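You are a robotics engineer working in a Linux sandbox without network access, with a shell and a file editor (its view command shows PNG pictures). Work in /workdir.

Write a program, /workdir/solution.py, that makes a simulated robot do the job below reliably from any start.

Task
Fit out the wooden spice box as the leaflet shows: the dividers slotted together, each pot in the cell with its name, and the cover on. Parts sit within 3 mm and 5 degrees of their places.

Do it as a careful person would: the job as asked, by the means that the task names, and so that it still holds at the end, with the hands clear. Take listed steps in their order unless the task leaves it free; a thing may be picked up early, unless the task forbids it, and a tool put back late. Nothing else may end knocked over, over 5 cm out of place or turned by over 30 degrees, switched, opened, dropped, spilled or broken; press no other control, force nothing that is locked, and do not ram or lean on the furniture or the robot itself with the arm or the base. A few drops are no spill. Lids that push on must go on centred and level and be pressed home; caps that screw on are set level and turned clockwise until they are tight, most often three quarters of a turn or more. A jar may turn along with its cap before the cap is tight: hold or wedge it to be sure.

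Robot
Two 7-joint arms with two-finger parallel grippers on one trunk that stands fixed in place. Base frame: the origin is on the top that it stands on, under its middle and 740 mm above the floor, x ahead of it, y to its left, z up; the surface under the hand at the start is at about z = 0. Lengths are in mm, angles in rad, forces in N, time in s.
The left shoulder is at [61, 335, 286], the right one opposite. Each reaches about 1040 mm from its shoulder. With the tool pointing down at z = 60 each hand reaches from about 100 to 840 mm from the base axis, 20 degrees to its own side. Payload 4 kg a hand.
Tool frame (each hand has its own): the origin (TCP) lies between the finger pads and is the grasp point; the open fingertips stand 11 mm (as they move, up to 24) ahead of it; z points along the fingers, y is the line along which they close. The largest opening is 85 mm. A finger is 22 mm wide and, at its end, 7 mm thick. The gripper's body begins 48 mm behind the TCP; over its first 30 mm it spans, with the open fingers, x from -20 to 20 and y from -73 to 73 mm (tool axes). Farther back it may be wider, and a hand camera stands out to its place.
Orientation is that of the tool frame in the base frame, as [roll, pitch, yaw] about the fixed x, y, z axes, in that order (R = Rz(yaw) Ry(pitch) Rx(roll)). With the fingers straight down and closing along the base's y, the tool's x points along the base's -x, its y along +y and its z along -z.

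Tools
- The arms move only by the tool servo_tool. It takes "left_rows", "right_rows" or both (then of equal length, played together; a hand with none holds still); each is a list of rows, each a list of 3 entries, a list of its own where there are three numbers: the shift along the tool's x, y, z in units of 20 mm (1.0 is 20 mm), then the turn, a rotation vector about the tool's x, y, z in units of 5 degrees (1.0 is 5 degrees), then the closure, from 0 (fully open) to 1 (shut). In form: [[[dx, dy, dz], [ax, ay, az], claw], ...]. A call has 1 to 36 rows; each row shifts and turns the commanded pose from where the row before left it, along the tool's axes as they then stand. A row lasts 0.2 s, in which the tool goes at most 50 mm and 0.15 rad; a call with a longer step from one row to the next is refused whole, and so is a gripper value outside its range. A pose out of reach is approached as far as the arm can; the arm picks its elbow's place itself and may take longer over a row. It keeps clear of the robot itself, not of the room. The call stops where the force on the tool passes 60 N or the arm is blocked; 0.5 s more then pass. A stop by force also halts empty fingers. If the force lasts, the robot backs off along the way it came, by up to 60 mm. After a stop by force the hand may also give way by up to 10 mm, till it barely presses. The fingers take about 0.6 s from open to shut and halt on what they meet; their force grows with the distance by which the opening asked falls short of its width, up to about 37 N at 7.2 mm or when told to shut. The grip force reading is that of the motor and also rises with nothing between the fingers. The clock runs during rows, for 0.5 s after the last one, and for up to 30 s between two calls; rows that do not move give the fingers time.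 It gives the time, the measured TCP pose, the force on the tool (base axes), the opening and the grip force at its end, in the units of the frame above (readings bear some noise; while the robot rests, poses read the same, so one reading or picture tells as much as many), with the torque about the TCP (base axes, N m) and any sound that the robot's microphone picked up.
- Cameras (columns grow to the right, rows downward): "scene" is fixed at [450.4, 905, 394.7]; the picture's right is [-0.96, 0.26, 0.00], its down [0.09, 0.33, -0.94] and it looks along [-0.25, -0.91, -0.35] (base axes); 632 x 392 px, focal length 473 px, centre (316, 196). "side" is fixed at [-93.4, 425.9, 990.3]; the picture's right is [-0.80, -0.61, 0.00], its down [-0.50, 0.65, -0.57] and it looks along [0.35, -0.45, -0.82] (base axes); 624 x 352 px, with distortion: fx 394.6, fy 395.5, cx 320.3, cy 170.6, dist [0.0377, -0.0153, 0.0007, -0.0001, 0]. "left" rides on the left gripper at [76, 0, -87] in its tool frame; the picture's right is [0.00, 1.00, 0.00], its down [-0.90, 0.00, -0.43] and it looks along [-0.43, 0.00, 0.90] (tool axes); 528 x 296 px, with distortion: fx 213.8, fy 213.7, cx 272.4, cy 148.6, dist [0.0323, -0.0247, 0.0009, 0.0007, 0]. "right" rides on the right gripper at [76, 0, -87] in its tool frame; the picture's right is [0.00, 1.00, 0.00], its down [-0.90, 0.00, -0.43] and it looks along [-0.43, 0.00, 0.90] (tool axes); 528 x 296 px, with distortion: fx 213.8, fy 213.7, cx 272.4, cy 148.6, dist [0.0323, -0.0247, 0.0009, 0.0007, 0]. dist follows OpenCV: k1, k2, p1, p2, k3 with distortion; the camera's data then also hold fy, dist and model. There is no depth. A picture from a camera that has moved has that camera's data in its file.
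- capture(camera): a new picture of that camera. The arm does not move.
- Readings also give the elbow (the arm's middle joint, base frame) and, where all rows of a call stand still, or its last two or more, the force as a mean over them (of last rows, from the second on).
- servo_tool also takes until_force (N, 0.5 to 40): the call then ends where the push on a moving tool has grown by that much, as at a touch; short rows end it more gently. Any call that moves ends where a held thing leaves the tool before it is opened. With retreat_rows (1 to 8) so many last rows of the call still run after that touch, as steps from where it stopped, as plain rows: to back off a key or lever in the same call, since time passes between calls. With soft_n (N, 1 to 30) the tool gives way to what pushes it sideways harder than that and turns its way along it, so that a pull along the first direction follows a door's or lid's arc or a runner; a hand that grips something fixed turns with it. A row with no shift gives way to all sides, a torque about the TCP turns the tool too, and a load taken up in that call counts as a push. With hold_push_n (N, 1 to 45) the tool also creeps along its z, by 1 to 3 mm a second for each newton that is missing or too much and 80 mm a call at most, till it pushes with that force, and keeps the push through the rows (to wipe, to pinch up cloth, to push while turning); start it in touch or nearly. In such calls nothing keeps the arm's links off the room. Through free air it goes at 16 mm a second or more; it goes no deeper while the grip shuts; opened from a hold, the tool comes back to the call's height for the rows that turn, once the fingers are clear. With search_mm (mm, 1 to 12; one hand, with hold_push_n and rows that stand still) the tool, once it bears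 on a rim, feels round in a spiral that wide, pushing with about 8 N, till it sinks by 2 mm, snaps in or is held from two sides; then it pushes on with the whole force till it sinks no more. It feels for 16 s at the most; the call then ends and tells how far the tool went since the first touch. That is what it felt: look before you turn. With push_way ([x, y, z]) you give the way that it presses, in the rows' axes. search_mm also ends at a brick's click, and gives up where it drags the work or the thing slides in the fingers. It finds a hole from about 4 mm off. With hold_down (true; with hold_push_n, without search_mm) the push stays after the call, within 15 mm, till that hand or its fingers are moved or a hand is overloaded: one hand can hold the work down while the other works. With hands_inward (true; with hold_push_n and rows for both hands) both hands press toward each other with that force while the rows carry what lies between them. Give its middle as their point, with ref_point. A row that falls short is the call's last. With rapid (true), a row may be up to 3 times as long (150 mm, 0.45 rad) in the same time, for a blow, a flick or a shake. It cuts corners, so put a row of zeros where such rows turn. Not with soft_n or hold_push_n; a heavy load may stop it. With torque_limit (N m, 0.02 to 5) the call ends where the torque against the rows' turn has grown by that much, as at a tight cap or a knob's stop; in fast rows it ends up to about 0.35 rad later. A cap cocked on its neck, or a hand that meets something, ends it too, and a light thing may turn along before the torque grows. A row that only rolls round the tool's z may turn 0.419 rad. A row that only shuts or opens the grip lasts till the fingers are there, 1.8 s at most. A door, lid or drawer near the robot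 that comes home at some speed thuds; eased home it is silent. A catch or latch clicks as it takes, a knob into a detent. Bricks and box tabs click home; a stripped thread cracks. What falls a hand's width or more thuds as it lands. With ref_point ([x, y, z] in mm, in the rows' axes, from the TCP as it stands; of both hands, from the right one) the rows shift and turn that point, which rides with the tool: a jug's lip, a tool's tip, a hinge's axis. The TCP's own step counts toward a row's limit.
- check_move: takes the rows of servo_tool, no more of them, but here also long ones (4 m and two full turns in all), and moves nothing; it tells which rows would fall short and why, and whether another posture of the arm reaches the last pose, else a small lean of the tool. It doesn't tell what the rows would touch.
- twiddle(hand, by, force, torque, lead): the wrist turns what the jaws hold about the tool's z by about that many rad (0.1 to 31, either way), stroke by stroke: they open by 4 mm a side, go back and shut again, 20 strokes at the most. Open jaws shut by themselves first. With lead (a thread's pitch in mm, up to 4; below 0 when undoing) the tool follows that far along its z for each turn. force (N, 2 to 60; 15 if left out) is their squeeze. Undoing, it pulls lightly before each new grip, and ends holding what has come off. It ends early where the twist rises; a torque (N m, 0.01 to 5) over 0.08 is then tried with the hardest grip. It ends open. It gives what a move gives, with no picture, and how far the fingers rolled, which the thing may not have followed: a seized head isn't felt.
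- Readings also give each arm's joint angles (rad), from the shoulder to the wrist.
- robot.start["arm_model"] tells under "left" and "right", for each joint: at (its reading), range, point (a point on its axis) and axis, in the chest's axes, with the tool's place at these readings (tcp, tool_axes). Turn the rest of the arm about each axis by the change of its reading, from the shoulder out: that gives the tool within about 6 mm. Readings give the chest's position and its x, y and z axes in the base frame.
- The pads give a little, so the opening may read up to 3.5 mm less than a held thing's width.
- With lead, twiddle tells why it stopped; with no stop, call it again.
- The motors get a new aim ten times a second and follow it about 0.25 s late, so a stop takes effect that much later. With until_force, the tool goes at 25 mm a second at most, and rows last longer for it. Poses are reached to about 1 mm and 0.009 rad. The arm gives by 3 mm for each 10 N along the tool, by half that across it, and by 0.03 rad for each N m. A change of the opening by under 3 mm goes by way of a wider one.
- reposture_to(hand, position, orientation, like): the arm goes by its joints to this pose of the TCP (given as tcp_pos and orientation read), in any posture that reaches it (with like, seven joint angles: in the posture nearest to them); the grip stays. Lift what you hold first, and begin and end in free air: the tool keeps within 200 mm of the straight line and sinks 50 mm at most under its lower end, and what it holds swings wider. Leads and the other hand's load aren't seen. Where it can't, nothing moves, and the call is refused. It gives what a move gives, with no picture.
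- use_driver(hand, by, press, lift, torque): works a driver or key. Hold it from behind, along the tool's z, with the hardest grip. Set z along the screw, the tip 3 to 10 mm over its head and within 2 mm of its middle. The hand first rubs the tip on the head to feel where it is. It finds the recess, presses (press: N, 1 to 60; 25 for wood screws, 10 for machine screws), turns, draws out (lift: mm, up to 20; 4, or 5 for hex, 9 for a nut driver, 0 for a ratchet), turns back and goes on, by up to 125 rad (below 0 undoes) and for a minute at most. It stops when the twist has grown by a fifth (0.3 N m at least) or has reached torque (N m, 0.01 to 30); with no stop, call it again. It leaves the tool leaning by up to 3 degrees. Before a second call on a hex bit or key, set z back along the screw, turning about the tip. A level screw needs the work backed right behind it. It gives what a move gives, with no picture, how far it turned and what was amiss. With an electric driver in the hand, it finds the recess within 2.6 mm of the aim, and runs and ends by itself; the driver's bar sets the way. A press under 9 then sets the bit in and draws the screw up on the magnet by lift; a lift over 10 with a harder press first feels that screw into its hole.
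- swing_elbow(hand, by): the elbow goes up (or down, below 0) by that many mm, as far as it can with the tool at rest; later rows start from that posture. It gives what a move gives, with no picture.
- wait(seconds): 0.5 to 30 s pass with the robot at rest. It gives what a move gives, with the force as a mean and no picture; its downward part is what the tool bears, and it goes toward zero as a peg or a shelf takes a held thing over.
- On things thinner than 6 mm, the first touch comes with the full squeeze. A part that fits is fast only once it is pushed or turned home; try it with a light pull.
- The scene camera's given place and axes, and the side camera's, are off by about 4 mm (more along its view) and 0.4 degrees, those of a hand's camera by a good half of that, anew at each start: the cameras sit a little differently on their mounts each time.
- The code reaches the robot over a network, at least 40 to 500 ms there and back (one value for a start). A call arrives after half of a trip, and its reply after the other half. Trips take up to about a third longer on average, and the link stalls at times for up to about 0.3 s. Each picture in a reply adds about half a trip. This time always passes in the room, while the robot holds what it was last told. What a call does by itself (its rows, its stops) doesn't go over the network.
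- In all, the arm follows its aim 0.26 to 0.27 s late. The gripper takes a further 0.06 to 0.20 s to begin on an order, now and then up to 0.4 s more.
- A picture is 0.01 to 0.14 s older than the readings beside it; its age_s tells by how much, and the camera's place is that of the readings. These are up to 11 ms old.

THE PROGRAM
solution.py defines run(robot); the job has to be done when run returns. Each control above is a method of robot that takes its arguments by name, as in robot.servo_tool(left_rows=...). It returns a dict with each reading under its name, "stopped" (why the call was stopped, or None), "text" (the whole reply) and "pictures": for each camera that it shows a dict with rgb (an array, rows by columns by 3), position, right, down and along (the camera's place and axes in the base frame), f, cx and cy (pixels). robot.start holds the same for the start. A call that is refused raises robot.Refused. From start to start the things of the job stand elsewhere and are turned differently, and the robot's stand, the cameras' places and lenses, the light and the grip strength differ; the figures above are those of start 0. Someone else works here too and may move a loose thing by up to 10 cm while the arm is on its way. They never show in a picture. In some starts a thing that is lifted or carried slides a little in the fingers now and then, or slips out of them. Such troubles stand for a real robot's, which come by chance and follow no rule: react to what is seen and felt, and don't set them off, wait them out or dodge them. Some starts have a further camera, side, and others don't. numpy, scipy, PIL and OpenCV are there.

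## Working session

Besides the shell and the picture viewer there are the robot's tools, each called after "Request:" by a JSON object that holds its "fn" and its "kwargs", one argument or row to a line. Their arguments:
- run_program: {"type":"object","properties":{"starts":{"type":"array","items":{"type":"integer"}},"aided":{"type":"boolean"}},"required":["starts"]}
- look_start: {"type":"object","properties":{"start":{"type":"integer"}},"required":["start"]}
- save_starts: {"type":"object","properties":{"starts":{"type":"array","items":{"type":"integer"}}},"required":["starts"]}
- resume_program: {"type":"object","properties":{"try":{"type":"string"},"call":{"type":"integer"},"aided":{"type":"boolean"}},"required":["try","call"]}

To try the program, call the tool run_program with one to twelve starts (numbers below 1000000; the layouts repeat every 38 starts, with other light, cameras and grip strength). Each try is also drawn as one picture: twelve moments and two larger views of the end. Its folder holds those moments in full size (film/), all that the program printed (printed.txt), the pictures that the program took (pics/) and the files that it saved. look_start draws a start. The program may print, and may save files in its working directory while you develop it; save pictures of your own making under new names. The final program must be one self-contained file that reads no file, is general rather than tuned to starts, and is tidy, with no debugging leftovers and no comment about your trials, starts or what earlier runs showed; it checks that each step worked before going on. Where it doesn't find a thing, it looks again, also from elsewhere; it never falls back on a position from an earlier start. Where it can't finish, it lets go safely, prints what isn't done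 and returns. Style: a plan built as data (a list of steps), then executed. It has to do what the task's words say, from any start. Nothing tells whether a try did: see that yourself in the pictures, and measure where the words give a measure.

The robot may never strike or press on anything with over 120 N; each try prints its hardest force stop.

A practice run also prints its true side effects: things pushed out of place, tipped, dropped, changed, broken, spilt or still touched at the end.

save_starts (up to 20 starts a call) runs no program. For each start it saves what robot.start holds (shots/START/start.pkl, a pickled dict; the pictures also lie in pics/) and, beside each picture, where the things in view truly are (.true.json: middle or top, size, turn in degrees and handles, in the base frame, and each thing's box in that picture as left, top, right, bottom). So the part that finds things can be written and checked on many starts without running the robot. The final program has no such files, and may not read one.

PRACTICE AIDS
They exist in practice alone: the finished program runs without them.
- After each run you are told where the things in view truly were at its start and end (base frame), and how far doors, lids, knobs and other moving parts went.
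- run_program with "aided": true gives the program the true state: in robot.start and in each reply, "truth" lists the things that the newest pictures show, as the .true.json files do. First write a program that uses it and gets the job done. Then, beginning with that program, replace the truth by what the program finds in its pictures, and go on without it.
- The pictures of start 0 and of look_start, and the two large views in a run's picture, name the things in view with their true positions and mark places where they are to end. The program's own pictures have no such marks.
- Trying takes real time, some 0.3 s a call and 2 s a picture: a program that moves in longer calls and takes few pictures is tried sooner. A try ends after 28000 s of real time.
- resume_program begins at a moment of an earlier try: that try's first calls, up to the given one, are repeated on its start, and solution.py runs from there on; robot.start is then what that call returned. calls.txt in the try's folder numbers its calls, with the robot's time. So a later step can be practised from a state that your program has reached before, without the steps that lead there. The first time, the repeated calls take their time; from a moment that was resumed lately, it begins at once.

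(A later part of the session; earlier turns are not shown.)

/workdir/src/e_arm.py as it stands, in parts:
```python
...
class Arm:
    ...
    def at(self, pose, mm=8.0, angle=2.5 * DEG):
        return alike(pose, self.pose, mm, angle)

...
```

Request:
{"fn": "run_program", "kwargs": {
  "starts": [20,1,5,10,16,18,22,24,26,29,31,35],
  "aided": true
}}

```text
start 20: the program ran to its end; ended at 547 s after 337 calls; force stops 0; side effects: none; picture: runs/024_start20/film.png
truly, at the start (base frame, mm): wooden spice box middle [358.0, -337.0, 19.0], turned -106.0 degrees; long divider middle [117.0, 107.0, 25.0], turned -46.0 degrees; short divider middle [83.0, 73.0, 25.0], turned -46.0 degrees; short divider middle [152.0, 140.0, 25.0], turned -46.0 degrees; turmeric pot middle [556.0, -255.0, 24.0], turned -111.0 degrees; chilli pot middle [738.0, -572.0, 24.0], turned -174.0 degrees; cardamom pot middle [440.0, -139.0, 24.0], turned 142.0 degrees; salt pot middle [518.0, -190.0, 24.0], turned 139.0 degrees; mustard pot middle [656.0, -627.0, 24.0], turned -76.0 degrees; cumin pot middle [727.0, -471.0, 36.0], turned 129.0 degrees; glazed cover middle [279.0, -61.0, 42.0], turned -46.0 degrees; spice box leaflet middle [548.0, 3.0, 133.0], turned -43.0 degrees; jar board middle [644.0, -454.0, 6.0], turned -59.0 degrees; divider board middle [201.0, 20.0, 11.0], turned -46.0 degrees
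truly, at the end (base frame, mm): wooden spice box middle [358.0, -337.0, 19.0], turned -106.0 degrees; long divider middle [358.0, -337.0, 21.0], turned 74.0 degrees; short divider middle [349.0, -367.0, 21.0], turned 164.0 degrees; short divider middle [367.0, -306.0, 21.0], turned 164.0 degrees; turmeric pot middle [406.0, -285.0, 32.0], turned -104.0 degrees; chilli pot middle [388.0, -346.0, 32.0], turned -105.0 degrees; cardamom pot middle [372.0, -406.0, 32.0], turned -106.0 degrees; salt pot middle [345.0, -267.0, 32.0], turned -105.0 degrees; mustard pot middle [326.0, -328.0, 32.0], turned -105.0 degrees; cumin pot middle [310.0, -390.0, 32.0], turned -107.0 degrees; glazed cover middle [359.0, -337.0, 61.0], turned -106.0 degrees
Done: install the long divider
Done: install the left divider
Done: install the right divider
Done: install the turmeric
TEST DROP chilli
the chilli is not between the fingers
Done: install the chilli
TEST DROP cardamom
the cardamom is not between the fingers
Done: install the cardamom
Done: install the salt
Done: install the mustard
Done: install the cumin
Done: look over the turmeric
Done: look over the chilli
Done: look over the cardamom
Done: look over the salt
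Done: look over the mustard
Done: look over the cumin
Done: install the cover
clock 547 calls 337 cpu 76

start 1: the program ran to its end; ended at 740 s after 374 calls; force stops 0; side effects: none; picture: runs/024_start1/film.png
truly, at the start (base frame, mm): wooden spice box middle [307.0, -130.0, 19.0], turned -142.0 degrees; long divider middle [415.0, 350.0, 25.0], turned -90.0 degrees; short divider middle [367.0, 350.0, 25.0], turned -90.0 degrees; short divider middle [463.0, 350.0, 25.0], turned -90.0 degrees; turmeric pot middle [548.0, -483.0, 24.0], turned -106.0 degrees; chilli pot middle [255.0, -313.0, 24.0], turned 96.0 degrees; cardamom pot middle [268.0, -392.0, 24.0], turned 79.0 degrees; salt pot middle [364.0, -549.0, 30.0], turned -74.0 degrees; mustard pot middle [286.0, -521.0, 24.0], turned -165.0 degrees; cumin pot middle [479.0, -320.0, 36.0], turned -156.0 degrees; glazed cover middle [261.0, 149.0, 37.0], turned -32.0 degrees; spice box leaflet middle [651.0, -120.0, 133.0], turned -89.0 degrees; jar board middle [415.0, -400.0, 6.0], turned -90.0 degrees; divider board middle [415.0, 230.0, 11.0], turned -90.0 degrees
truly, at the end (base frame, mm): wooden spice box middle [307.0, -130.0, 19.0], turned -142.0 degrees; long divider middle [307.0, -130.0, 21.0], turned -142.0 degrees; short divider middle [282.0, -149.0, 21.0], turned 128.0 degrees; short divider middle [332.0, -110.0, 21.0], turned -52.0 degrees; turmeric pot middle [377.0, -117.0, 32.0], turned -142.0 degrees; chilli pot middle [327.0, -156.0, 32.0], turned -142.0 degrees; cardamom pot middle [275.0, -195.0, 32.0], turned -142.0 degrees; salt pot middle [339.0, -64.0, 32.0], turned -143.0 degrees; mustard pot middle [287.0, -105.0, 32.0], turned -142.0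 degrees; cumin pot middle [237.0, -143.0, 32.0], turned -142.0 degrees; glazed cover middle [308.0, -130.0, 61.0], turned 38.0 degrees; jar board middle [415.0, -400.0, 6.0], turned -90.0 degrees
TEST DROP long divider
the long divider is not between the fingers
Done: install the long divider
Done: install the left divider
TEST DROP right divider
the right divider is not between the fingers
Done: install the right divider
Done: install the turmeric
Done: install the chilli
TEST DROP cardamom
the cardamom is not between the fingers
Done: install the cardamom
Done: install the salt
Done: install the mustard
Done: install the cumin
Done: look over the turmeric
Done: look over the chilli
Done: look over the cardamom
Done: look over the salt
Done: look over the mustard
Done: look over the cumin
Done: install the cover
clock 740 calls 374 cpu 72

start 5: the program ran to its end; ended at 387 s after 216 calls; force stops 0; side effects: none; picture: runs/024_start5/film.png
truly, at the start (base frame, mm): wooden spice box middle [335.0, -130.0, 19.0], turned -90.0 degrees; long divider middle [415.0, 346.0, 25.0], turned -88.0 degrees; short divider middle [368.0, 345.0, 25.0], turned -88.0 degrees; short divider middle [463.0, 348.0, 25.0], turned -88.0 degrees; turmeric pot middle [430.0, -512.0, 36.0], turned 17.0 degrees; chilli pot middle [273.0, -355.0, 24.0], turned 100.0 degrees; cardamom pot middle [480.0, -414.0, 36.0], turned -166.0 degrees; salt pot middle [452.0, -85.0, 24.0], turned -109.0 degrees; mustard pot middle [352.0, -495.0, 36.0], turned 105.0 degrees; cumin pot middle [479.0, -318.0, 36.0], turned -54.0 degrees; glazed cover middle [273.0, 91.0, 37.0], turned 179.0 degrees; spice box leaflet middle [632.0, -21.0, 133.0], turned -87.0 degrees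; jar board middle [419.0, -405.0, 6.0], turned -91.0 degrees; divider board middle [420.0, 226.0, 11.0], turned -88.0 degrees
truly, at the end (base frame, mm): wooden spice box middle [335.0, -132.0, 19.0], turned -90.0 degrees; long divider middle [335.0, -133.0, 21.0], turned 90.0 degrees; short divider middle [337.0, -14.0, 13.0], turned -178.0 degrees; short divider middle [463.0, 348.0, 25.0], turned -88.0 degrees; turmeric pot middle [430.0, -512.0, 36.0], turned 17.0 degrees; chilli pot middle [273.0, -355.0, 24.0], turned 100.0 degrees; cardamom pot middle [480.0, -414.0, 36.0], turned -166.0 degrees; salt pot middle [452.0, -85.0, 24.0], turned -109.0 degrees; mustard pot middle [352.0, -495.0, 36.0], turned 105.0 degrees; cumin pot middle [479.0, -318.0, 36.0], turned -54.0 degrees; glazed cover middle [273.0, 91.0, 37.0], turned 179.0 degrees; jar board middle [419.0, -405.0, 6.0], turned -91.0 degrees
Done: install the long divider
TEST DROP left divider
the left divider is not between the fingers
the fingers met something at the left divider
the fingers met something at the left divider
the fingers met something at the left divider
the fingers met something at the left divider
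the fingers met something at the left divider
the fingers met something at the left divider
the fingers met something at the left divider
the fingers met something at the left divider
the fingers met something at the left divider
the fingers met something at the left divider
the fingers met something at the left divider
the fingers met something at the left divider
the fingers met something at the left divider
the fingers met something at the left divider
Not done: install the left divider
Not done: install the right divider
Not done: install the turmeric
Not done: install the chilli
Not done: install the cardamom
Not done: install the salt
Not done: install the mustard
Not done: install the cumin
Not done: look over the turmeric
Not done: look over the chilli
Not done: look over the cardamom
Not done: look over the salt
Not done: look over the mustard
Not done: look over the cumin
Not done: install the cover
clock 387 calls 216 cpu 49

start 10: the program ran to its end; ended at 755 s after 426 calls; force stops 0; side effects: none; picture: runs/024_start10/film.png
truly, at the start (base frame, mm): wooden spice box middle [326.0, -93.0, 19.0], turned -18.0 degrees; long divider middle [365.0, 400.0, 25.0], turned -90.0 degrees; short divider middle [317.0, 400.0, 25.0], turned -90.0 degrees; short divider middle [413.0, 400.0, 25.0], turned -90.0 degrees; turmeric pot middle [230.0, -313.0, 24.0], turned 124.0 degrees; chilli pot middle [222.0, -399.0, 24.0], turned -18.0 degrees; cardamom pot middle [496.0, -316.0, 24.0], turned 88.0 degrees; salt pot middle [402.0, -262.0, 36.0], turned -106.0 degrees; mustard pot middle [375.0, -516.0, 24.0], turned -95.0 degrees; cumin pot middle [494.0, -392.0, 24.0], turned 98.0 degrees; glazed cover middle [212.0, 191.0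, 36.0], turned 102.0 degrees; spice box leaflet middle [577.0, -3.0, 133.0], turned -91.0 degrees; jar board middle [365.0, -350.0, 6.0], turned -90.0 degrees; divider board middle [365.0, 280.0, 11.0], turned -90.0 degrees
truly, at the end (base frame, mm): wooden spice box middle [326.0, -93.0, 19.0], turned -18.0 degrees; long divider middle [326.0, -93.0, 21.0], turned 162.0 degrees; short divider middle [356.0, -103.0, 21.0], turned 72.0 degrees; short divider middle [296.0, -83.0, 21.0], turned -108.0 degrees; turmeric pot middle [276.0, -43.0, 32.0], turned -17.0 degrees; chilli pot middle [336.0, -61.0, 32.0], turned -18.0 degrees; cardamom pot middle [397.0, -83.0, 32.0], turned -17.0 degrees; salt pot middle [255.0, -103.0, 32.0], turned -18.0 degrees; mustard pot middle [316.0, -123.0, 32.0], turned -17.0 degrees; cumin pot middle [378.0, -143.0, 32.0], turned -18.0 degrees; glazed cover middle [327.0, -92.0, 61.0], turned 162.0 degrees
TEST DROP long divider
the long divider is not between the fingers
Done: install the long divider
Done: install the left divider
Done: install the right divider
Done: install the turmeric
TEST DROP chilli
the chilli is not between the fingers
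Done: install the chilli
Done: install the cardamom
Done: install the salt
Done: install the mustard
TEST DROP cumin
the cumin is not between the fingers
Done: install the cumin
Done: look over the turmeric
Done: look over the chilli
Done: look over the cardamom
Done: look over the salt
Done: look over the mustard
Done: look over the cumin
TEST DROP cover
the cover is not between the fingers
Done: install the cover
clock 755 calls 426 cpu 109

start 16: the program ran to its end; ended at 838 s after 497 calls; force stops 0; side effects: none; picture: runs/024_start16/film.png
truly, at the start (base frame, mm): wooden spice box middle [335.0, -130.0, 19.0], turned -90.0 degrees; long divider middle [417.0, 344.0, 25.0], turned -91.0 degrees; short divider middle [369.0, 344.0, 25.0], turned -91.0 degrees; short divider middle [465.0, 343.0, 25.0], turned -91.0 degrees; turmeric pot middle [392.0, -440.0, 36.0], turned 118.0 degrees; chilli pot middle [307.0, -520.0, 30.0], turned -10.0 degrees; cardamom pot middle [251.0, -300.0, 24.0], turned 99.0 degrees; salt pot middle [433.0, -569.0, 24.0], turned -70.0 degrees; mustard pot middle [479.0, -237.0, 24.0], turned -130.0 degrees; cumin pot middle [332.0, -311.0, 36.0], turned -13.0 degrees; glazed cover middle [245.0, 140.0, 36.0], turned -128.0 degrees; spice box leaflet middle [637.0, -7.0, 133.0], turned -92.0 degrees; jar board middle [415.0, -400.0, 6.0], turned -90.0 degrees; divider board middle [415.0, 224.0, 11.0], turned -91.0 degrees
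truly, at the end (base frame, mm): wooden spice box middle [335.0, -130.0, 19.0], turned -90.0 degrees; long divider middle [335.0, -130.0, 21.0], turned 90.0 degrees; short divider middle [335.0, -98.0, 21.0], turned -180.0 degrees; short divider middle [335.0, -162.0, 21.0], turned -180.0 degrees; turmeric pot middle [367.0, -65.0, 32.0], turned -90.0 degrees; chilli pot middle [366.0, -129.0, 32.0], turned -90.0 degrees; cardamom pot middle [367.0, -194.0, 32.0], turned -91.0 degrees; salt pot middle [304.0, -66.0, 32.0], turned -90.0 degrees; mustard pot middle [303.0, -130.0, 32.0], turned -90.0 degrees; cumin pot middle [302.0, -193.0, 32.0], turned -91.0 degrees; glazed cover middle [334.0, -130.0, 61.0], turned 90.0 degrees; jar board middle [415.0, -400.0, 6.0], turned -90.0 degrees
Done: install the long divider
Done: install the left divider
TEST DROP right divider
the right divider is not between the fingers
Done: install the right divider
Done: install the turmeric
TEST DROP chilli
the chilli is not between the fingers
Done: install the chilli
TEST DROP cardamom
the cardamom is not between the fingers
Done: install the cardamom
TEST DROP salt
the salt is not between the fingers
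Done: install the salt
Done: install the mustard
Done: install the cumin
Done: look over the turmeric
Done: look over the chilli
Done: look over the cardamom
Done: look over the salt
Done: look over the mustard
Done: look over the cumin
Done: install the cover
clock 838 calls 497 cpu 109

start 18: the program ran to its end; ended at 937 s after 481 calls; force stops 0; side effects: none; picture: runs/024_start18/film.png
truly, at the start (base frame, mm): wooden spice box middle [335.0, -130.0, 19.0], turned -90.0 degrees; long divider middle [410.0, 339.0, 25.0], turned -92.0 degrees; short divider middle [362.0, 340.0, 25.0], turned -92.0 degrees; short divider middle [458.0, 337.0, 25.0], turned -92.0 degrees; turmeric pot middle [489.0, -369.0, 36.0], turned 29.0 degrees; chilli pot middle [475.0, -502.0, 36.0], turned -83.0 degrees; cardamom pot middle [385.0, -574.0, 24.0], turned -18.0 degrees; salt pot middle [242.0, -329.0, 24.0], turned -128.0 degrees; mustard pot middle [271.0, -421.0, 24.0], turned -35.0 degrees; cumin pot middle [315.0, -325.0, 31.0], turned 10.0 degrees; glazed cover middle [346.0, 119.0, 42.0], turned 166.0 degrees; spice box leaflet middle [630.0, -29.0, 133.0], turned -84.0 degrees; jar board middle [418.0, -395.0, 6.0], turned -88.0 degrees; divider board middle [406.0, 219.0, 11.0], turned -92.0 degrees
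truly, at the end (base frame, mm): wooden spice box middle [336.0, -130.0, 19.0], turned -90.0 degrees; long divider middle [336.0, -130.0, 21.0], turned 90.0 degrees; short divider middle [336.0, -163.0, 21.0], turned -180.0 degrees; short divider middle [336.0, -98.0, 21.0], turned -180.0 degrees; turmeric pot middle [368.0, -65.0, 32.0], turned -89.0 degrees; chilli pot middle [369.0, -130.0, 32.0], turned -89.0 degrees; cardamom pot middle [369.0, -193.0, 32.0], turned -90.0 degrees; salt pot middle [304.0, -67.0, 32.0], turned -89.0 degrees; mustard pot middle [305.0, -132.0, 32.0], turned -89.0 degrees; cumin pot middle [304.0, -195.0, 32.0], turned -90.0 degrees; glazed cover middle [336.0, -131.0, 61.0], turned 90.0 degrees
Done: install the long divider
Done: install the left divider
TEST DROP right divider
the right divider is not between the fingers
the fingers met something at the right divider
the fingers met something at the right divider
Done: install the right divider
TEST DROP turmeric
the turmeric is not between the fingers
Done: install the turmeric
Done: install the chilli
TEST DROP cardamom
the cardamom is not between the fingers
Done: install the cardamom
Done: install the salt
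TEST DROP mustard
the mustard is not between the fingers
Done: install the mustard
Done: install the cumin
Done: look over the turmeric
Done: look over the chilli
Done: look over the cardamom
Done: look over the salt
Done: look over the mustard
Done: look over the cumin
Done: install the cover
clock 936 calls 481 cpu 112

start 22: the program ran to its end; ended at 662 s after 381 calls; force stops 0; side effects: none; picture: runs/024_start22/film.png
truly, at the start (base frame, mm): wooden spice box middle [335.0, -130.0, 19.0], turned -90.0 degrees; long divider middle [423.0, 339.0, 25.0], turned -92.0 degrees; short divider middle [375.0, 341.0, 25.0], turned -92.0 degrees; short divider middle [471.0, 338.0, 25.0], turned -92.0 degrees; turmeric pot middle [457.0, -177.0, 24.0], turned -169.0 degrees; chilli pot middle [415.0, -516.0, 36.0], turned 100.0 degrees; cardamom pot middle [356.0, -408.0, 36.0], turned 59.0 degrees; salt pot middle [539.0, -359.0, 24.0], turned -24.0 degrees; mustard pot middle [543.0, -504.0, 24.0], turned -5.0 degrees; cumin pot middle [301.0, -482.0, 24.0], turned 95.0 degrees; glazed cover middle [294.0, 111.0, 38.0], turned 77.0 degrees; spice box leaflet middle [642.0, -75.0, 133.0], turned -93.0 degrees; divider board middle [419.0, 219.0, 11.0], turned -92.0 degrees
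truly, at the end (base frame, mm): wooden spice box middle [335.0, -131.0, 19.0], turned -90.0 degrees; long divider middle [335.0, -131.0, 21.0], turned 90.0 degrees; short divider middle [334.0, -163.0, 21.0], turned 0.0 degrees; short divider middle [335.0, -99.0, 21.0], turned 0.0 degrees; turmeric pot middle [365.0, -67.0, 32.0], turned -90.0 degrees; chilli pot middle [366.0, -131.0, 32.0], turned -90.0 degrees; cardamom pot middle [366.0, -195.0, 32.0], turned -90.0 degrees; salt pot middle [302.0, -67.0, 32.0], turned -91.0 degrees; mustard pot middle [302.0, -131.0, 32.0], turned -90.0 degrees; cumin pot middle [302.0, -194.0, 32.0], turned -90.0 degrees; glazed cover middle [335.0, -131.0, 61.0], turned 90.0 degrees; jar board middle [415.0, -400.0, 6.0], turned -90.0 degrees
TEST DROP long divider
the long divider is not between the fingers
Done: install the long divider
Done: install the left divider
Done: install the right divider
TEST DROP turmeric
the turmeric is not between the fingers
Done: install the turmeric
Done: install the chilli
TEST DROP cardamom
the cardamom is not between the fingers
Done: install the cardamom
Done: install the salt
Done: install the mustard
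TEST DROP cumin
the cumin is not between the fingers
Done: install the cumin
Done: look over the turmeric
Done: look over the chilli
Done: look over the cardamom
Done: look over the salt
Done: look over the mustard
Done: look over the cumin
Done: install the cover
clock 662 calls 381 cpu 83

start 24: the program ran to its end; ended at 721 s after 376 calls; force stops 0; side effects: none; picture: runs/024_start24/film.png
truly, at the start (base frame, mm): wooden spice box middle [331.0, -86.0, 19.0], turned 1.0 degrees; long divider middle [371.0, 385.0, 25.0], turned -89.0 degrees; short divider middle [323.0, 385.0, 25.0], turned -89.0 degrees; short divider middle [419.0, 386.0, 25.0], turned -89.0 degrees; turmeric pot middle [438.0, -417.0, 36.0], turned -21.0 degrees; chilli pot middle [306.0, -477.0, 36.0], turned 152.0 degrees; cardamom pot middle [491.0, -315.0, 24.0], turned -148.0 degrees; salt pot middle [294.0, -386.0, 36.0], turned 71.0 degrees; mustard pot middle [439.0, -517.0, 29.0], turned 55.0 degrees; cumin pot middle [212.0, -289.0, 24.0], turned 150.0 degrees; glazed cover middle [246.0, 155.0, 38.0], turned -2.0 degrees; spice box leaflet middle [586.0, -18.0, 133.0], turned -90.0 degrees; jar board middle [353.0, -368.0, 6.0], turned -88.0 degrees; divider board middle [373.0, 265.0, 11.0], turned -89.0 degrees
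truly, at the end (base frame, mm): wooden spice box middle [331.0, -86.0, 19.0], turned 1.0 degrees; long divider middle [331.0, -86.0, 21.0], turned -179.0 degrees; short divider middle [363.0, -85.0, 21.0], turned 91.0 degrees; short divider middle [299.0, -87.0, 21.0], turned 91.0 degrees; turmeric pot middle [267.0, -56.0, 32.0], turned 1.0 degrees; chilli pot middle [330.0, -55.0, 32.0], turned 2.0 degrees; cardamom pot middle [394.0, -53.0, 32.0], turned 1.0 degrees; salt pot middle [270.0, -114.0, 33.0], turned 0.0 degrees; mustard pot middle [439.0, -517.0, 29.0], turned 55.0 degrees; cumin pot middle [212.0, -289.0, 24.0], turned 150.0 degrees; glazed cover middle [246.0, 155.0, 38.0], turned -2.0 degrees
Done: install the long divider
Done: install the left divider
Done: install the right divider
TEST DROP turmeric
the turmeric is not between the fingers
Done: install the turmeric
Done: install the chilli
Done: install the cardamom
TEST DROP salt
the salt is not between the fingers
the fingers met something at the salt
the fingers met something at the salt
the fingers met something at the salt
the fingers met something at the salt
the fingers met something at the salt
the fingers met something at the salt
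the fingers met something at the salt
the fingers met something at the salt
the fingers met something at the salt
the fingers met something at the salt
the fingers met something at the salt
the fingers met something at the salt
the fingers met something at the salt
the fingers met something at the salt
Not done: install the salt
Not done: install the mustard
Not done: install the cumin
Not done: look over the turmeric
Not done: look over the chilli
Not done: look over the cardamom
Not done: look over the salt
Not done: look over the mustard
Not done: look over the cumin
Not done: install the cover
clock 721 calls 376 cpu 165

start 26: the program ran to its end; ended at 841 s after 414 calls; force stops 0; side effects: none; picture: runs/024_start26/film.png
truly, at the start (base frame, mm): wooden spice box middle [362.0, -139.0, 19.0], turned -178.0 degrees; long divider middle [422.0, 348.0, 25.0], turned -93.0 degrees; short divider middle [374.0, 351.0, 25.0], turned -93.0 degrees; short divider middle [470.0, 345.0, 25.0], turned -93.0 degrees; turmeric pot middle [440.0, -388.0, 36.0], turned 100.0 degrees; chilli pot middle [527.0, -517.0, 24.0], turned -56.0 degrees; cardamom pot middle [549.0, -350.0, 24.0], turned -86.0 degrees; salt pot middle [354.0, -320.0, 36.0], turned -141.0 degrees; mustard pot middle [248.0, -303.0, 24.0], turned 56.0 degrees; cumin pot middle [276.0, -479.0, 24.0], turned 134.0 degrees; glazed cover middle [234.0, 155.0, 36.0], turned -18.0 degrees; jar board middle [415.0, -400.0, 6.0], turned -90.0 degrees; spice box leaflet middle [625.0, -11.0, 133.0], turned -91.0 degrees; divider board middle [416.0, 228.0, 11.0], turned -93.0 degrees
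truly, at the end (base frame, mm): wooden spice box middle [363.0, -139.0, 19.0], turned -178.0 degrees; long divider middle [363.0, -138.0, 21.0], turned 2.0 degrees; short divider middle [331.0, -139.0, 21.0], turned 92.0 degrees; short divider middle [395.0, -137.0, 21.0], turned 92.0 degrees; turmeric pot middle [428.0, -169.0, 32.0], turned -178.0 degrees; chilli pot middle [364.0, -172.0, 32.0], turned -178.0 degrees; cardamom pot middle [300.0, -174.0, 32.0], turned -178.0 degrees; salt pot middle [427.0, -105.0, 32.0], turned -179.0 degrees; mustard pot middle [362.0, -106.0, 32.0], turned -179.0 degrees; cumin pot middle [297.0, -109.0, 32.0], turned -178.0 degrees; glazed cover middle [363.0, -138.0, 61.0], turned 2.0 degrees; jar board middle [415.0, -400.0, 6.0], turned -90.0 degrees
TEST DROP long divider
the long divider is not between the fingers
Done: install the long divider
Done: install the left divider
TEST DROP right divider
the right divider is not between the fingers
no hand can move the right divider
no hand can move the right divider
Done: install the right divider
Done: install the turmeric
TEST DROP chilli
the chilli is not between the fingers
Done: install the chilli
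Done: install the cardamom
TEST DROP salt
the salt is not between the fingers
Done: install the salt
Done: install the mustard
Done: install the cumin
Done: look over the turmeric
Done: look over the chilli
Done: look over the cardamom
Done: look over the salt
Done: look over the mustard
Done: look over the cumin
Done: install the cover
clock 840 calls 414 cpu 92

start 29: the program ran to its end; ended at 574 s after 332 calls; force stops 0; side effects: none; picture: runs/024_start29/film.png
truly, at the start (base frame, mm): wooden spice box middle [335.0, -130.0, 19.0], turned -90.0 degrees; long divider middle [410.0, 339.0, 25.0], turned -89.0 degrees; short divider middle [362.0, 338.0, 25.0], turned -89.0 degrees; short divider middle [458.0, 340.0, 25.0], turned -89.0 degrees; turmeric pot middle [351.0, -492.0, 36.0], turned 74.0 degrees; chilli pot middle [467.0, -235.0, 24.0], turned -133.0 degrees; cardamom pot middle [459.0, -104.0, 24.0], turned 105.0 degrees; salt pot middle [341.0, -574.0, 24.0], turned 66.0 degrees; mustard pot middle [260.0, -415.0, 24.0], turned 2.0 degrees; cumin pot middle [261.0, -297.0, 24.0], turned 55.0 degrees; glazed cover middle [330.0, 147.0, 41.0], turned -178.0 degrees; jar board middle [415.0, -400.0, 6.0], turned -90.0 degrees; spice box leaflet middle [636.0, -87.0, 133.0], turned -86.0 degrees; divider board middle [413.0, 219.0, 11.0], turned -89.0 degrees
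truly, at the end (base frame, mm): wooden spice box middle [335.0, -130.0, 19.0], turned -90.0 degrees; long divider middle [335.0, -130.0, 21.0], turned -90.0 degrees; short divider middle [335.0, -162.0, 21.0], turned 0.0 degrees; short divider middle [335.0, -98.0, 21.0], turned 0.0 degrees; turmeric pot middle [367.0, -66.0, 32.0], turned -89.0 degrees; chilli pot middle [370.0, -130.0, 32.0], turned -89.0 degrees; cardamom pot middle [367.0, -194.0, 32.0], turned -90.0 degrees; salt pot middle [303.0, -66.0, 32.0], turned -91.0 degrees; mustard pot middle [303.0, -131.0, 32.0], turned -90.0 degrees; cumin pot middle [302.0, -195.0, 32.0], turned -90.0 degrees; glazed cover middle [336.0, -130.0, 61.0], turned -90.0 degrees; jar board middle [415.0, -400.0, 6.0], turned -90.0 degrees
Done: install the long divider
TEST DROP left divider
the left divider is not between the fingers
Done: install the left divider
Done: install the right divider
Done: install the turmeric
Done: install the chilli
Done: install the cardamom
Done: install the salt
Done: install the mustard
Done: install the cumin
Done: look over the turmeric
Done: look over the chilli
Done: look over the cardamom
Done: look over the salt
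Done: look over the mustard
Done: look over the cumin
Done: install the cover
clock 574 calls 332 cpu 65

start 31: the program ran to its end; ended at 823 s after 416 calls; force stops 0; side effects: none; picture: runs/024_start31/film.png
truly, at the start (base frame, mm): wooden spice box middle [339.0, -141.0, 19.0], turned -90.0 degrees; long divider middle [432.0, 342.0, 25.0], turned -91.0 degrees; short divider middle [384.0, 343.0, 25.0], turned -91.0 degrees; short divider middle [480.0, 342.0, 25.0], turned -91.0 degrees; turmeric pot middle [527.0, -363.0, 29.0], turned -101.0 degrees; chilli pot middle [420.0, -371.0, 36.0], turned 66.0 degrees; cardamom pot middle [488.0, -148.0, 24.0], turned -142.0 degrees; salt pot middle [297.0, -372.0, 24.0], turned -131.0 degrees; mustard pot middle [498.0, -468.0, 36.0], turned -99.0 degrees; cumin pot middle [476.0, -579.0, 24.0], turned 16.0 degrees; glazed cover middle [256.0, 192.0, 36.0], turned 177.0 degrees; jar board middle [415.0, -400.0, 6.0], turned -90.0 degrees; spice box leaflet middle [650.0, -72.0, 133.0], turned -90.0 degrees; divider board middle [430.0, 222.0, 11.0], turned -91.0 degrees
truly, at the end (base frame, mm): wooden spice box middle [338.0, -141.0, 19.0], turned -90.0 degrees; long divider middle [338.0, -141.0, 21.0], turned 90.0 degrees; short divider middle [338.0, -109.0, 21.0], turned -180.0 degrees; short divider middle [338.0, -173.0, 21.0], turned 0.0 degrees; turmeric pot middle [371.0, -77.0, 32.0], turned -90.0 degrees; chilli pot middle [370.0, -141.0, 32.0], turned -90.0 degrees; cardamom pot middle [369.0, -204.0, 32.0], turned -91.0 degrees; salt pot middle [307.0, -77.0, 32.0], turned -91.0 degrees; mustard pot middle [307.0, -141.0, 32.0], turned -89.0 degrees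; cumin pot middle [306.0, -206.0, 32.0], turned -90.0 degrees; glazed cover middle [339.0, -141.0, 61.0], turned 90.0 degrees; jar board middle [415.0, -400.0, 6.0], turned -90.0 degrees
TEST DROP long divider
the long divider is not between the fingers
Done: install the long divider
Done: install the left divider
Done: install the right divider
TEST DROP turmeric
the turmeric is not between the fingers
Done: install the turmeric
the chilli has moved
Done: install the chilli
Done: install the cardamom
TEST DROP salt
the salt is not between the fingers
Done: install the salt
TEST DROP mustard
the mustard is not between the fingers
Done: install the mustard
Done: install the cumin
Done: look over the turmeric
Done: look over the chilli
Done: look over the cardamom
Done: look over the salt
Done: look over the mustard
Done: look over the cumin
TEST DROP cover
the cover is not between the fingers
Done: install the cover
clock 823 calls 416 cpu 96

start 35: the program ran to its end; ended at 758 s after 442 calls; force stops 0; side effects: none; picture: runs/024_start35/film.png
truly, at the start (base frame, mm): wooden spice box middle [241.0, -87.0, 19.0], turned 66.0 degrees; long divider middle [372.0, 402.0, 25.0], turned -92.0 degrees; short divider middle [324.0, 404.0, 25.0], turned -92.0 degrees; short divider middle [420.0, 400.0, 25.0], turned -92.0 degrees; turmeric pot middle [407.0, -350.0, 36.0], turned -77.0 degrees; chilli pot middle [449.0, -200.0, 24.0], turned -89.0 degrees; cardamom pot middle [408.0, -435.0, 36.0], turned -147.0 degrees; salt pot middle [510.0, -322.0, 24.0], turned 2.0 degrees; mustard pot middle [249.0, -299.0, 24.0], turned -117.0 degrees; cumin pot middle [404.0, -31.0, 24.0], turned -78.0 degrees; glazed cover middle [232.0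, 183.0, 37.0], turned 73.0 degrees; spice box leaflet middle [594.0, -24.0, 133.0], turned -91.0 degrees; divider board middle [367.0, 282.0, 11.0], turned -92.0 degrees; jar board middle [365.0, -350.0, 6.0], turned -90.0 degrees
truly, at the end (base frame, mm): wooden spice box middle [241.0, -87.0, 19.0], turned 66.0 degrees; long divider middle [241.0, -87.0, 21.0], turned 66.0 degrees; short divider middle [254.0, -58.0, 21.0], turned 156.0 degrees; short divider middle [228.0, -117.0, 21.0], turned 156.0 degrees; turmeric pot middle [185.0, -134.0, 32.0], turned 66.0 degrees; chilli pot middle [213.0, -75.0, 32.0], turned 67.0 degrees; cardamom pot middle [238.0, -16.0, 32.0], turned 67.0 degrees; salt pot middle [244.0, -158.0, 32.0], turned 66.0 degrees; mustard pot middle [270.0, -100.0, 32.0], turned 66.0 degrees; cumin pot middle [297.0, -43.0, 32.0], turned 66.0 degrees; glazed cover middle [241.0, -87.0, 61.0], turned 66.0 degrees
Done: install the long divider
Done: install the left divider
Done: install the right divider
the turmeric has moved
Done: install the turmeric
the chilli is not between the fingers
TEST DROP chilli
the chilli is not between the fingers
Done: install the chilli
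Done: install the cardamom
TEST DROP salt
the salt is not between the fingers
Done: install the salt
TEST DROP mustard
the mustard is not between the fingers
Done: install the mustard
TEST DROP cumin
the cumin is not between the fingers
Done: install the cumin
Done: look over the turmeric
Done: look over the chilli
Done: look over the cardamom
Done: look over the salt
Done: look over the mustard
Done: look over the cumin
Done: install the cover
clock 758 calls 442 cpu 113
```

```bash
cd /workdir; cat > tools/at.sh <<'E'
#!/bin/bash
# at.sh RUN PATTERN LINES [nth] : trace from the nth match of a pattern
n=$(grep -n "$2" /workdir/runs/$1/trace.txt | sed -n "${4:-1}p" | cut -d: -f1); sed -n "$n,+$3p" /workdir/runs/$1/trace.txt | sed -E 's/J \[[^]]*\]//; s/ +/ /g; s/\[ /[/g; s/ \([0-9.]+s\)$//; s/stopped in row/row/' | cut -c1-${W:-140}
E
bash tools/at.sh 024_start5 'TEST DROP left' 48; echo; bash tools/at.sh 024_start24 'TEST DROP salt' 48
```

```text
>>> TEST DROP left divider
#85 170s go>travel>go l[5] [353.9 -81.7 132.3] F [-0.6 0.2 -0.1] gap 0.1 
>>> the left divider is not between the fingers
#86 172s carry_out>recover>step l[1] [353.9 -81.7 132.3] F [0.4 -0.6 -1. ] gap 14.5 
#87 174s carry_out>recover>step l[7] [353.9 -81.6 132.3] F [-0.3 0.2 -0.1] gap 14.5 
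#88 175s go>travel>go l[3] [382.7 -83.2 153.1] F [0.1 0.7 0.4] gap 14.5 
#89 175s PIC left seek>search>look_at
#90 178s go>travel>go l[10] [357.6 -120.7 152.3] F [0.6 0.2 0.2] gap 14.5 
#91 178s PIC left seek>search>look_at
#92 181s go>travel>go l[10] [313.7 -120.5 152.7] F [0.5 0.7 0.3] gap 14.5 
#93 181s PIC left seek>search>look_at
 search left divider at [336.3 -82.2] True [336.9 -13.2 14.1 2.6 0.2]
 plan left divider left tool [354.9 -12.4 34.5] lean 0
#94 189s go>travel>go l[18] [354.9 -12.8 136. ] F [-0.4 0.2 -0.2] gap 14.5 
#95 189s PIC left install>pick_up>hover
 refine left divider 0.99 [337.3 -13. 14.1 2.5 0.2]
 refine left divider 0.99 [337.3 -13. 14.1 2.5 0.2]
 refine left divider 0.99 [337.3 -13. 14.1 2.5 0.2]
 locate left divider [337.3 -13. 14.1 2.5 0.2]
#96 191s install>pick_up>slide l[5] [354.8 -13.7 61.6] F [-0.8 -0.3 -0.3] gap 14.5 
#97 191s PIC left try_step>install>pick_up
 refine left divider 0.98 [337.3 -13.3 14.1 2.5 0.2]
#98 193s install>pick_up>feel l[8] [355.7 -13.1 55.1] F [0.3 0.4 0.9] gap 14.5 STOP row 4 (left hand): the force on the tool changed by as m
>>> the fingers met something at the left divider
#99 194s carry_out>recover>step l[1] [355.7 -13.2 55.1] F [-0.1 1. 1. ] gap 14.5 
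#100 196s carry_out>recover>step l[7] [356.4 -11.8 115.2] F [0.8 0.2 0.2] gap 14.5 
 plan left divider left tool [362.1 -12.2 36.4] lean 20
#101 198s go>travel>go l[5] [396.3 -10.8 130.1] F [1.2 0.4 0.3] gap 14.5 
#102 198s PIC left install>pick_up>hover
 refine left divider 1.00 [337.4 -13.1 14.1 2.5 0.2]
 refine left divider 1.00 [337.4 -13.1 14.1 2.5 0.2]
 refine left divider 1.00 [337.3 -13.1 14.1 2.5 0.2]
 locate left divider [337.4 -13.1 14.1 2.5 0.2]
#103 200s install>pick_up>slide l[5] [369.8 -12.3 63.9] F [-0.5 0.6 0. ] gap 14.5 
#104 200s PIC left try_step>install>pick_up
 refine left divider 0.94 [337.4 -13.2 14.1 2.4 0.2]
#105 202s install>pick_up>feel l[9] [367.8 -10.8 50.8] F [-0.7 1.8 0.9] gap 14.5 STOP row 6 (left hand): the force on the tool changed by as
>>> the fingers met something at the left divider
#106 203s carry_out>recover>step l[1] [367.9 -10.8 50.8] F [-0.2 1.9 2.3] gap 14.5 
#107 206s carry_out>recover>step l[7] [368.4 -12.6 111.5] F [0.8 -0.2 0.4] gap 14.5 
#108 207s go>travel>go l[6] [380.4 2.5 153.3] F [-0.9 0.4 1.6] gap 14.5 
#109 207s PIC left seek>search>look_at
#110 211s go>travel>go l[13] [358.7 -51.2 152.2] F [0. 0.7 0.3] gap 14.5 
#111 211s PIC left seek>search>look_at
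#112 214s go>travel>go l[10] [315.6 -52.6 153.4] F [0.6 0.1 0. ] gap 14.5 
#113 214s PIC left seek>search>look_at
 search left divider at [337.4 -13.2] True [337. -13. 13.7 2.5 0.2]
 plan left divider left tool [355. -12.2 34.1] lean 0
#114 223s go>travel>go l[18] [354.7 -12.9 133.4] F [0.8 -0.6 0.1] gap 14.5 

>>> TEST DROP salt
#244 430s go>travel>go r[5] [270. -122.6 154.5] F [0. 0.5 0.2] gap 0.0 
>>> the salt is not between the fingers
#245 431s carry_out>recover>step r[1] [270. -122.6 154.4] F [0.3 0.1 -0.6] gap 57.6 
#246 433s carry_out>recover>step r[7] [270. -122.6 154.4] F [-0.3 0.1 0. ] gap 57.6 
#247 435s go>travel>go r[6] [310.6 -137.4 152. ] F [1. 0.1 -0.5] gap 57.6 
#248 435s PIC right seek>search>look_at
#249 438s go>travel>go r[10] [302. -90.9 153. ] F [0. -0.7 -0.1] gap 57.6 
#250 438s PIC right seek>search>look_at
#251 442s go>travel>go r[13] [245.4 -81.6 152.9] F [0.6 0.6 0.4] gap 57.6 
#252 442s PIC right seek>search>look_at
 search salt at [268.1 -120.7] True [269.2 -138.1 33. -0.4 90. ]
 plan salt right tool [269.4 -99.1 45.5] lean 30
#253 456s go>travel>go r[8] [268.8 -48.7 131.9] F [-0.3 0.3 1.3] gap 57.6 
#254 456s PIC right install>pick_up>hover
 refine salt 1.00 [269.6 -137.2 33. -0.2 90. ]
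 locate salt [269.6 -137.2 33. -0.2 90. ]
#255 458s install>pick_up>slide r[5] [269.9 -85.8 71.2] F [-0.3 -0.1 -0.5] gap 57.6 
#256 458s PIC right try_step>install>pick_up
 refine salt 0.97 [270.4 -137.5 33. 0.4 90. ]
#257 460s install>pick_up>feel r[9] [269.9 -91.1 60. ] F [-0.1 0. 2.8] gap 58.1 STOP row 6 (right hand): the force on the tool changed by as
>>> the fingers met something at the salt
#258 461s carry_out>recover>step r[1] [269.9 -91.1 59.9] F [0.3 -0.4 2.6] gap 58.1 
#259 463s carry_out>recover>step r[7] [270.2 -90.9 120.8] F [0.7 0.4 0. ] gap 57.6 
 plan salt right tool [270.1 -98.6 45.5] lean 30
#260 471s go>travel>go r[3] [269.8 -48.2 131.4] F [0.5 0.3 0. ] gap 57.6 
#261 471s PIC right install>pick_up>hover
 refine salt 0.97 [269.8 -137.3 33. -0.1 90. ]
 locate salt [269.8 -137.3 33. -0.1 90. ]
#262 473s install>pick_up>slide r[5] [269. -84.5 69.4] F [-0.1 -0.4 -0.5] gap 57.6 
#263 473s PIC right try_step>install>pick_up
 refine salt 0.96 [270.4 -137.2 33. 0.4 90. ]
#264 476s install>pick_up>feel r[8] [271.1 -92.1 55.9] F [1.2 0.5 1.4] gap 58.1 STOP row 7 (right hand): the force on the tool changed by as
>>> the fingers met something at the salt
#265 477s carry_out>recover>step r[1] [270.9 -92.4 56.1] F [1.6 1.5 0.2] gap 58.1 
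#266 479s carry_out>recover>step r[7] [270.9 -92.2 115.5] F [0.5 0.4 -0.3] gap 57.8 
#267 481s go>travel>go r[8] [247.9 -75. 153. ] F [0. 0.2 0. ] gap 57.8 
#268 481s PIC right seek>search>look_at
#269 484s go>travel>go r[12] [304.4 -83.9 154.1] F [0.1 -0.2 -0.7] gap 57.8 
#270 484s PIC right seek>search>look_at
#271 487s go>travel>go r[10] [312.6 -129.1 151.5] F [0.2 0. 0.1] gap 57.8 
#272 487s PIC right seek>search>look_at
 search salt at [270.3 -113.4] True [269.1 -138. 33. -0.7 90. ]
 plan salt right tool [269.5 -99.1 45.5] lean 30
#273 501s go>travel>go r[17] [269.8 -49.1 132.5] F [-0.2 0.8 -0.4] gap 57.8 
#274 501s PIC right install>pick_up>hover
 refine salt 1.00 [269.7 -137.3 33. -0.1 90. ]
 locate salt [269.7 -137.3 33. -0.1 90. ]
#275 503s install>pick_up>slide r[5] [268.4 -85.3 69.9] F [0.2 -0.7 0.4] gap 57.8 
```

```bash
cd /workdir && ls && ls hist && wc -l src/*.py && cat build.sh
```

```text
build.sh
hist
pics
runs
shots
solution.py
src
start0
tmp
tools
v1
v10
v2
v3
v4
v5
v6
v7
v8
v9
   146 src/a_head.py
   167 src/b_shapes.py
   260 src/c_sight.py
   320 src/d_search.py
    65 src/dev_collect.py
    62 src/dev_ins.py
    89 src/dev_rec.py
   314 src/e_arm.py
   857 src/f_job.py
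  2280 total
#!/bin/bash
# build.sh [rec [PDIV PPOT PCOV SALT [LAST]]]
cd /workdir; cat src/[a-z]_*.py ${1:+src/dev_$1.py} > solution.py
[ -n "$2" ] && { echo "PDIV, PPOT, PCOV, SALT = $2, $3, $4, $5"; cat src/dev_drop.txt; echo "PLAN = PLAN[:${6:-99}]"; } >> solution.py
python3 -c "import ast;ast.parse(open('solution.py').read())"; wc -l solution.py
```

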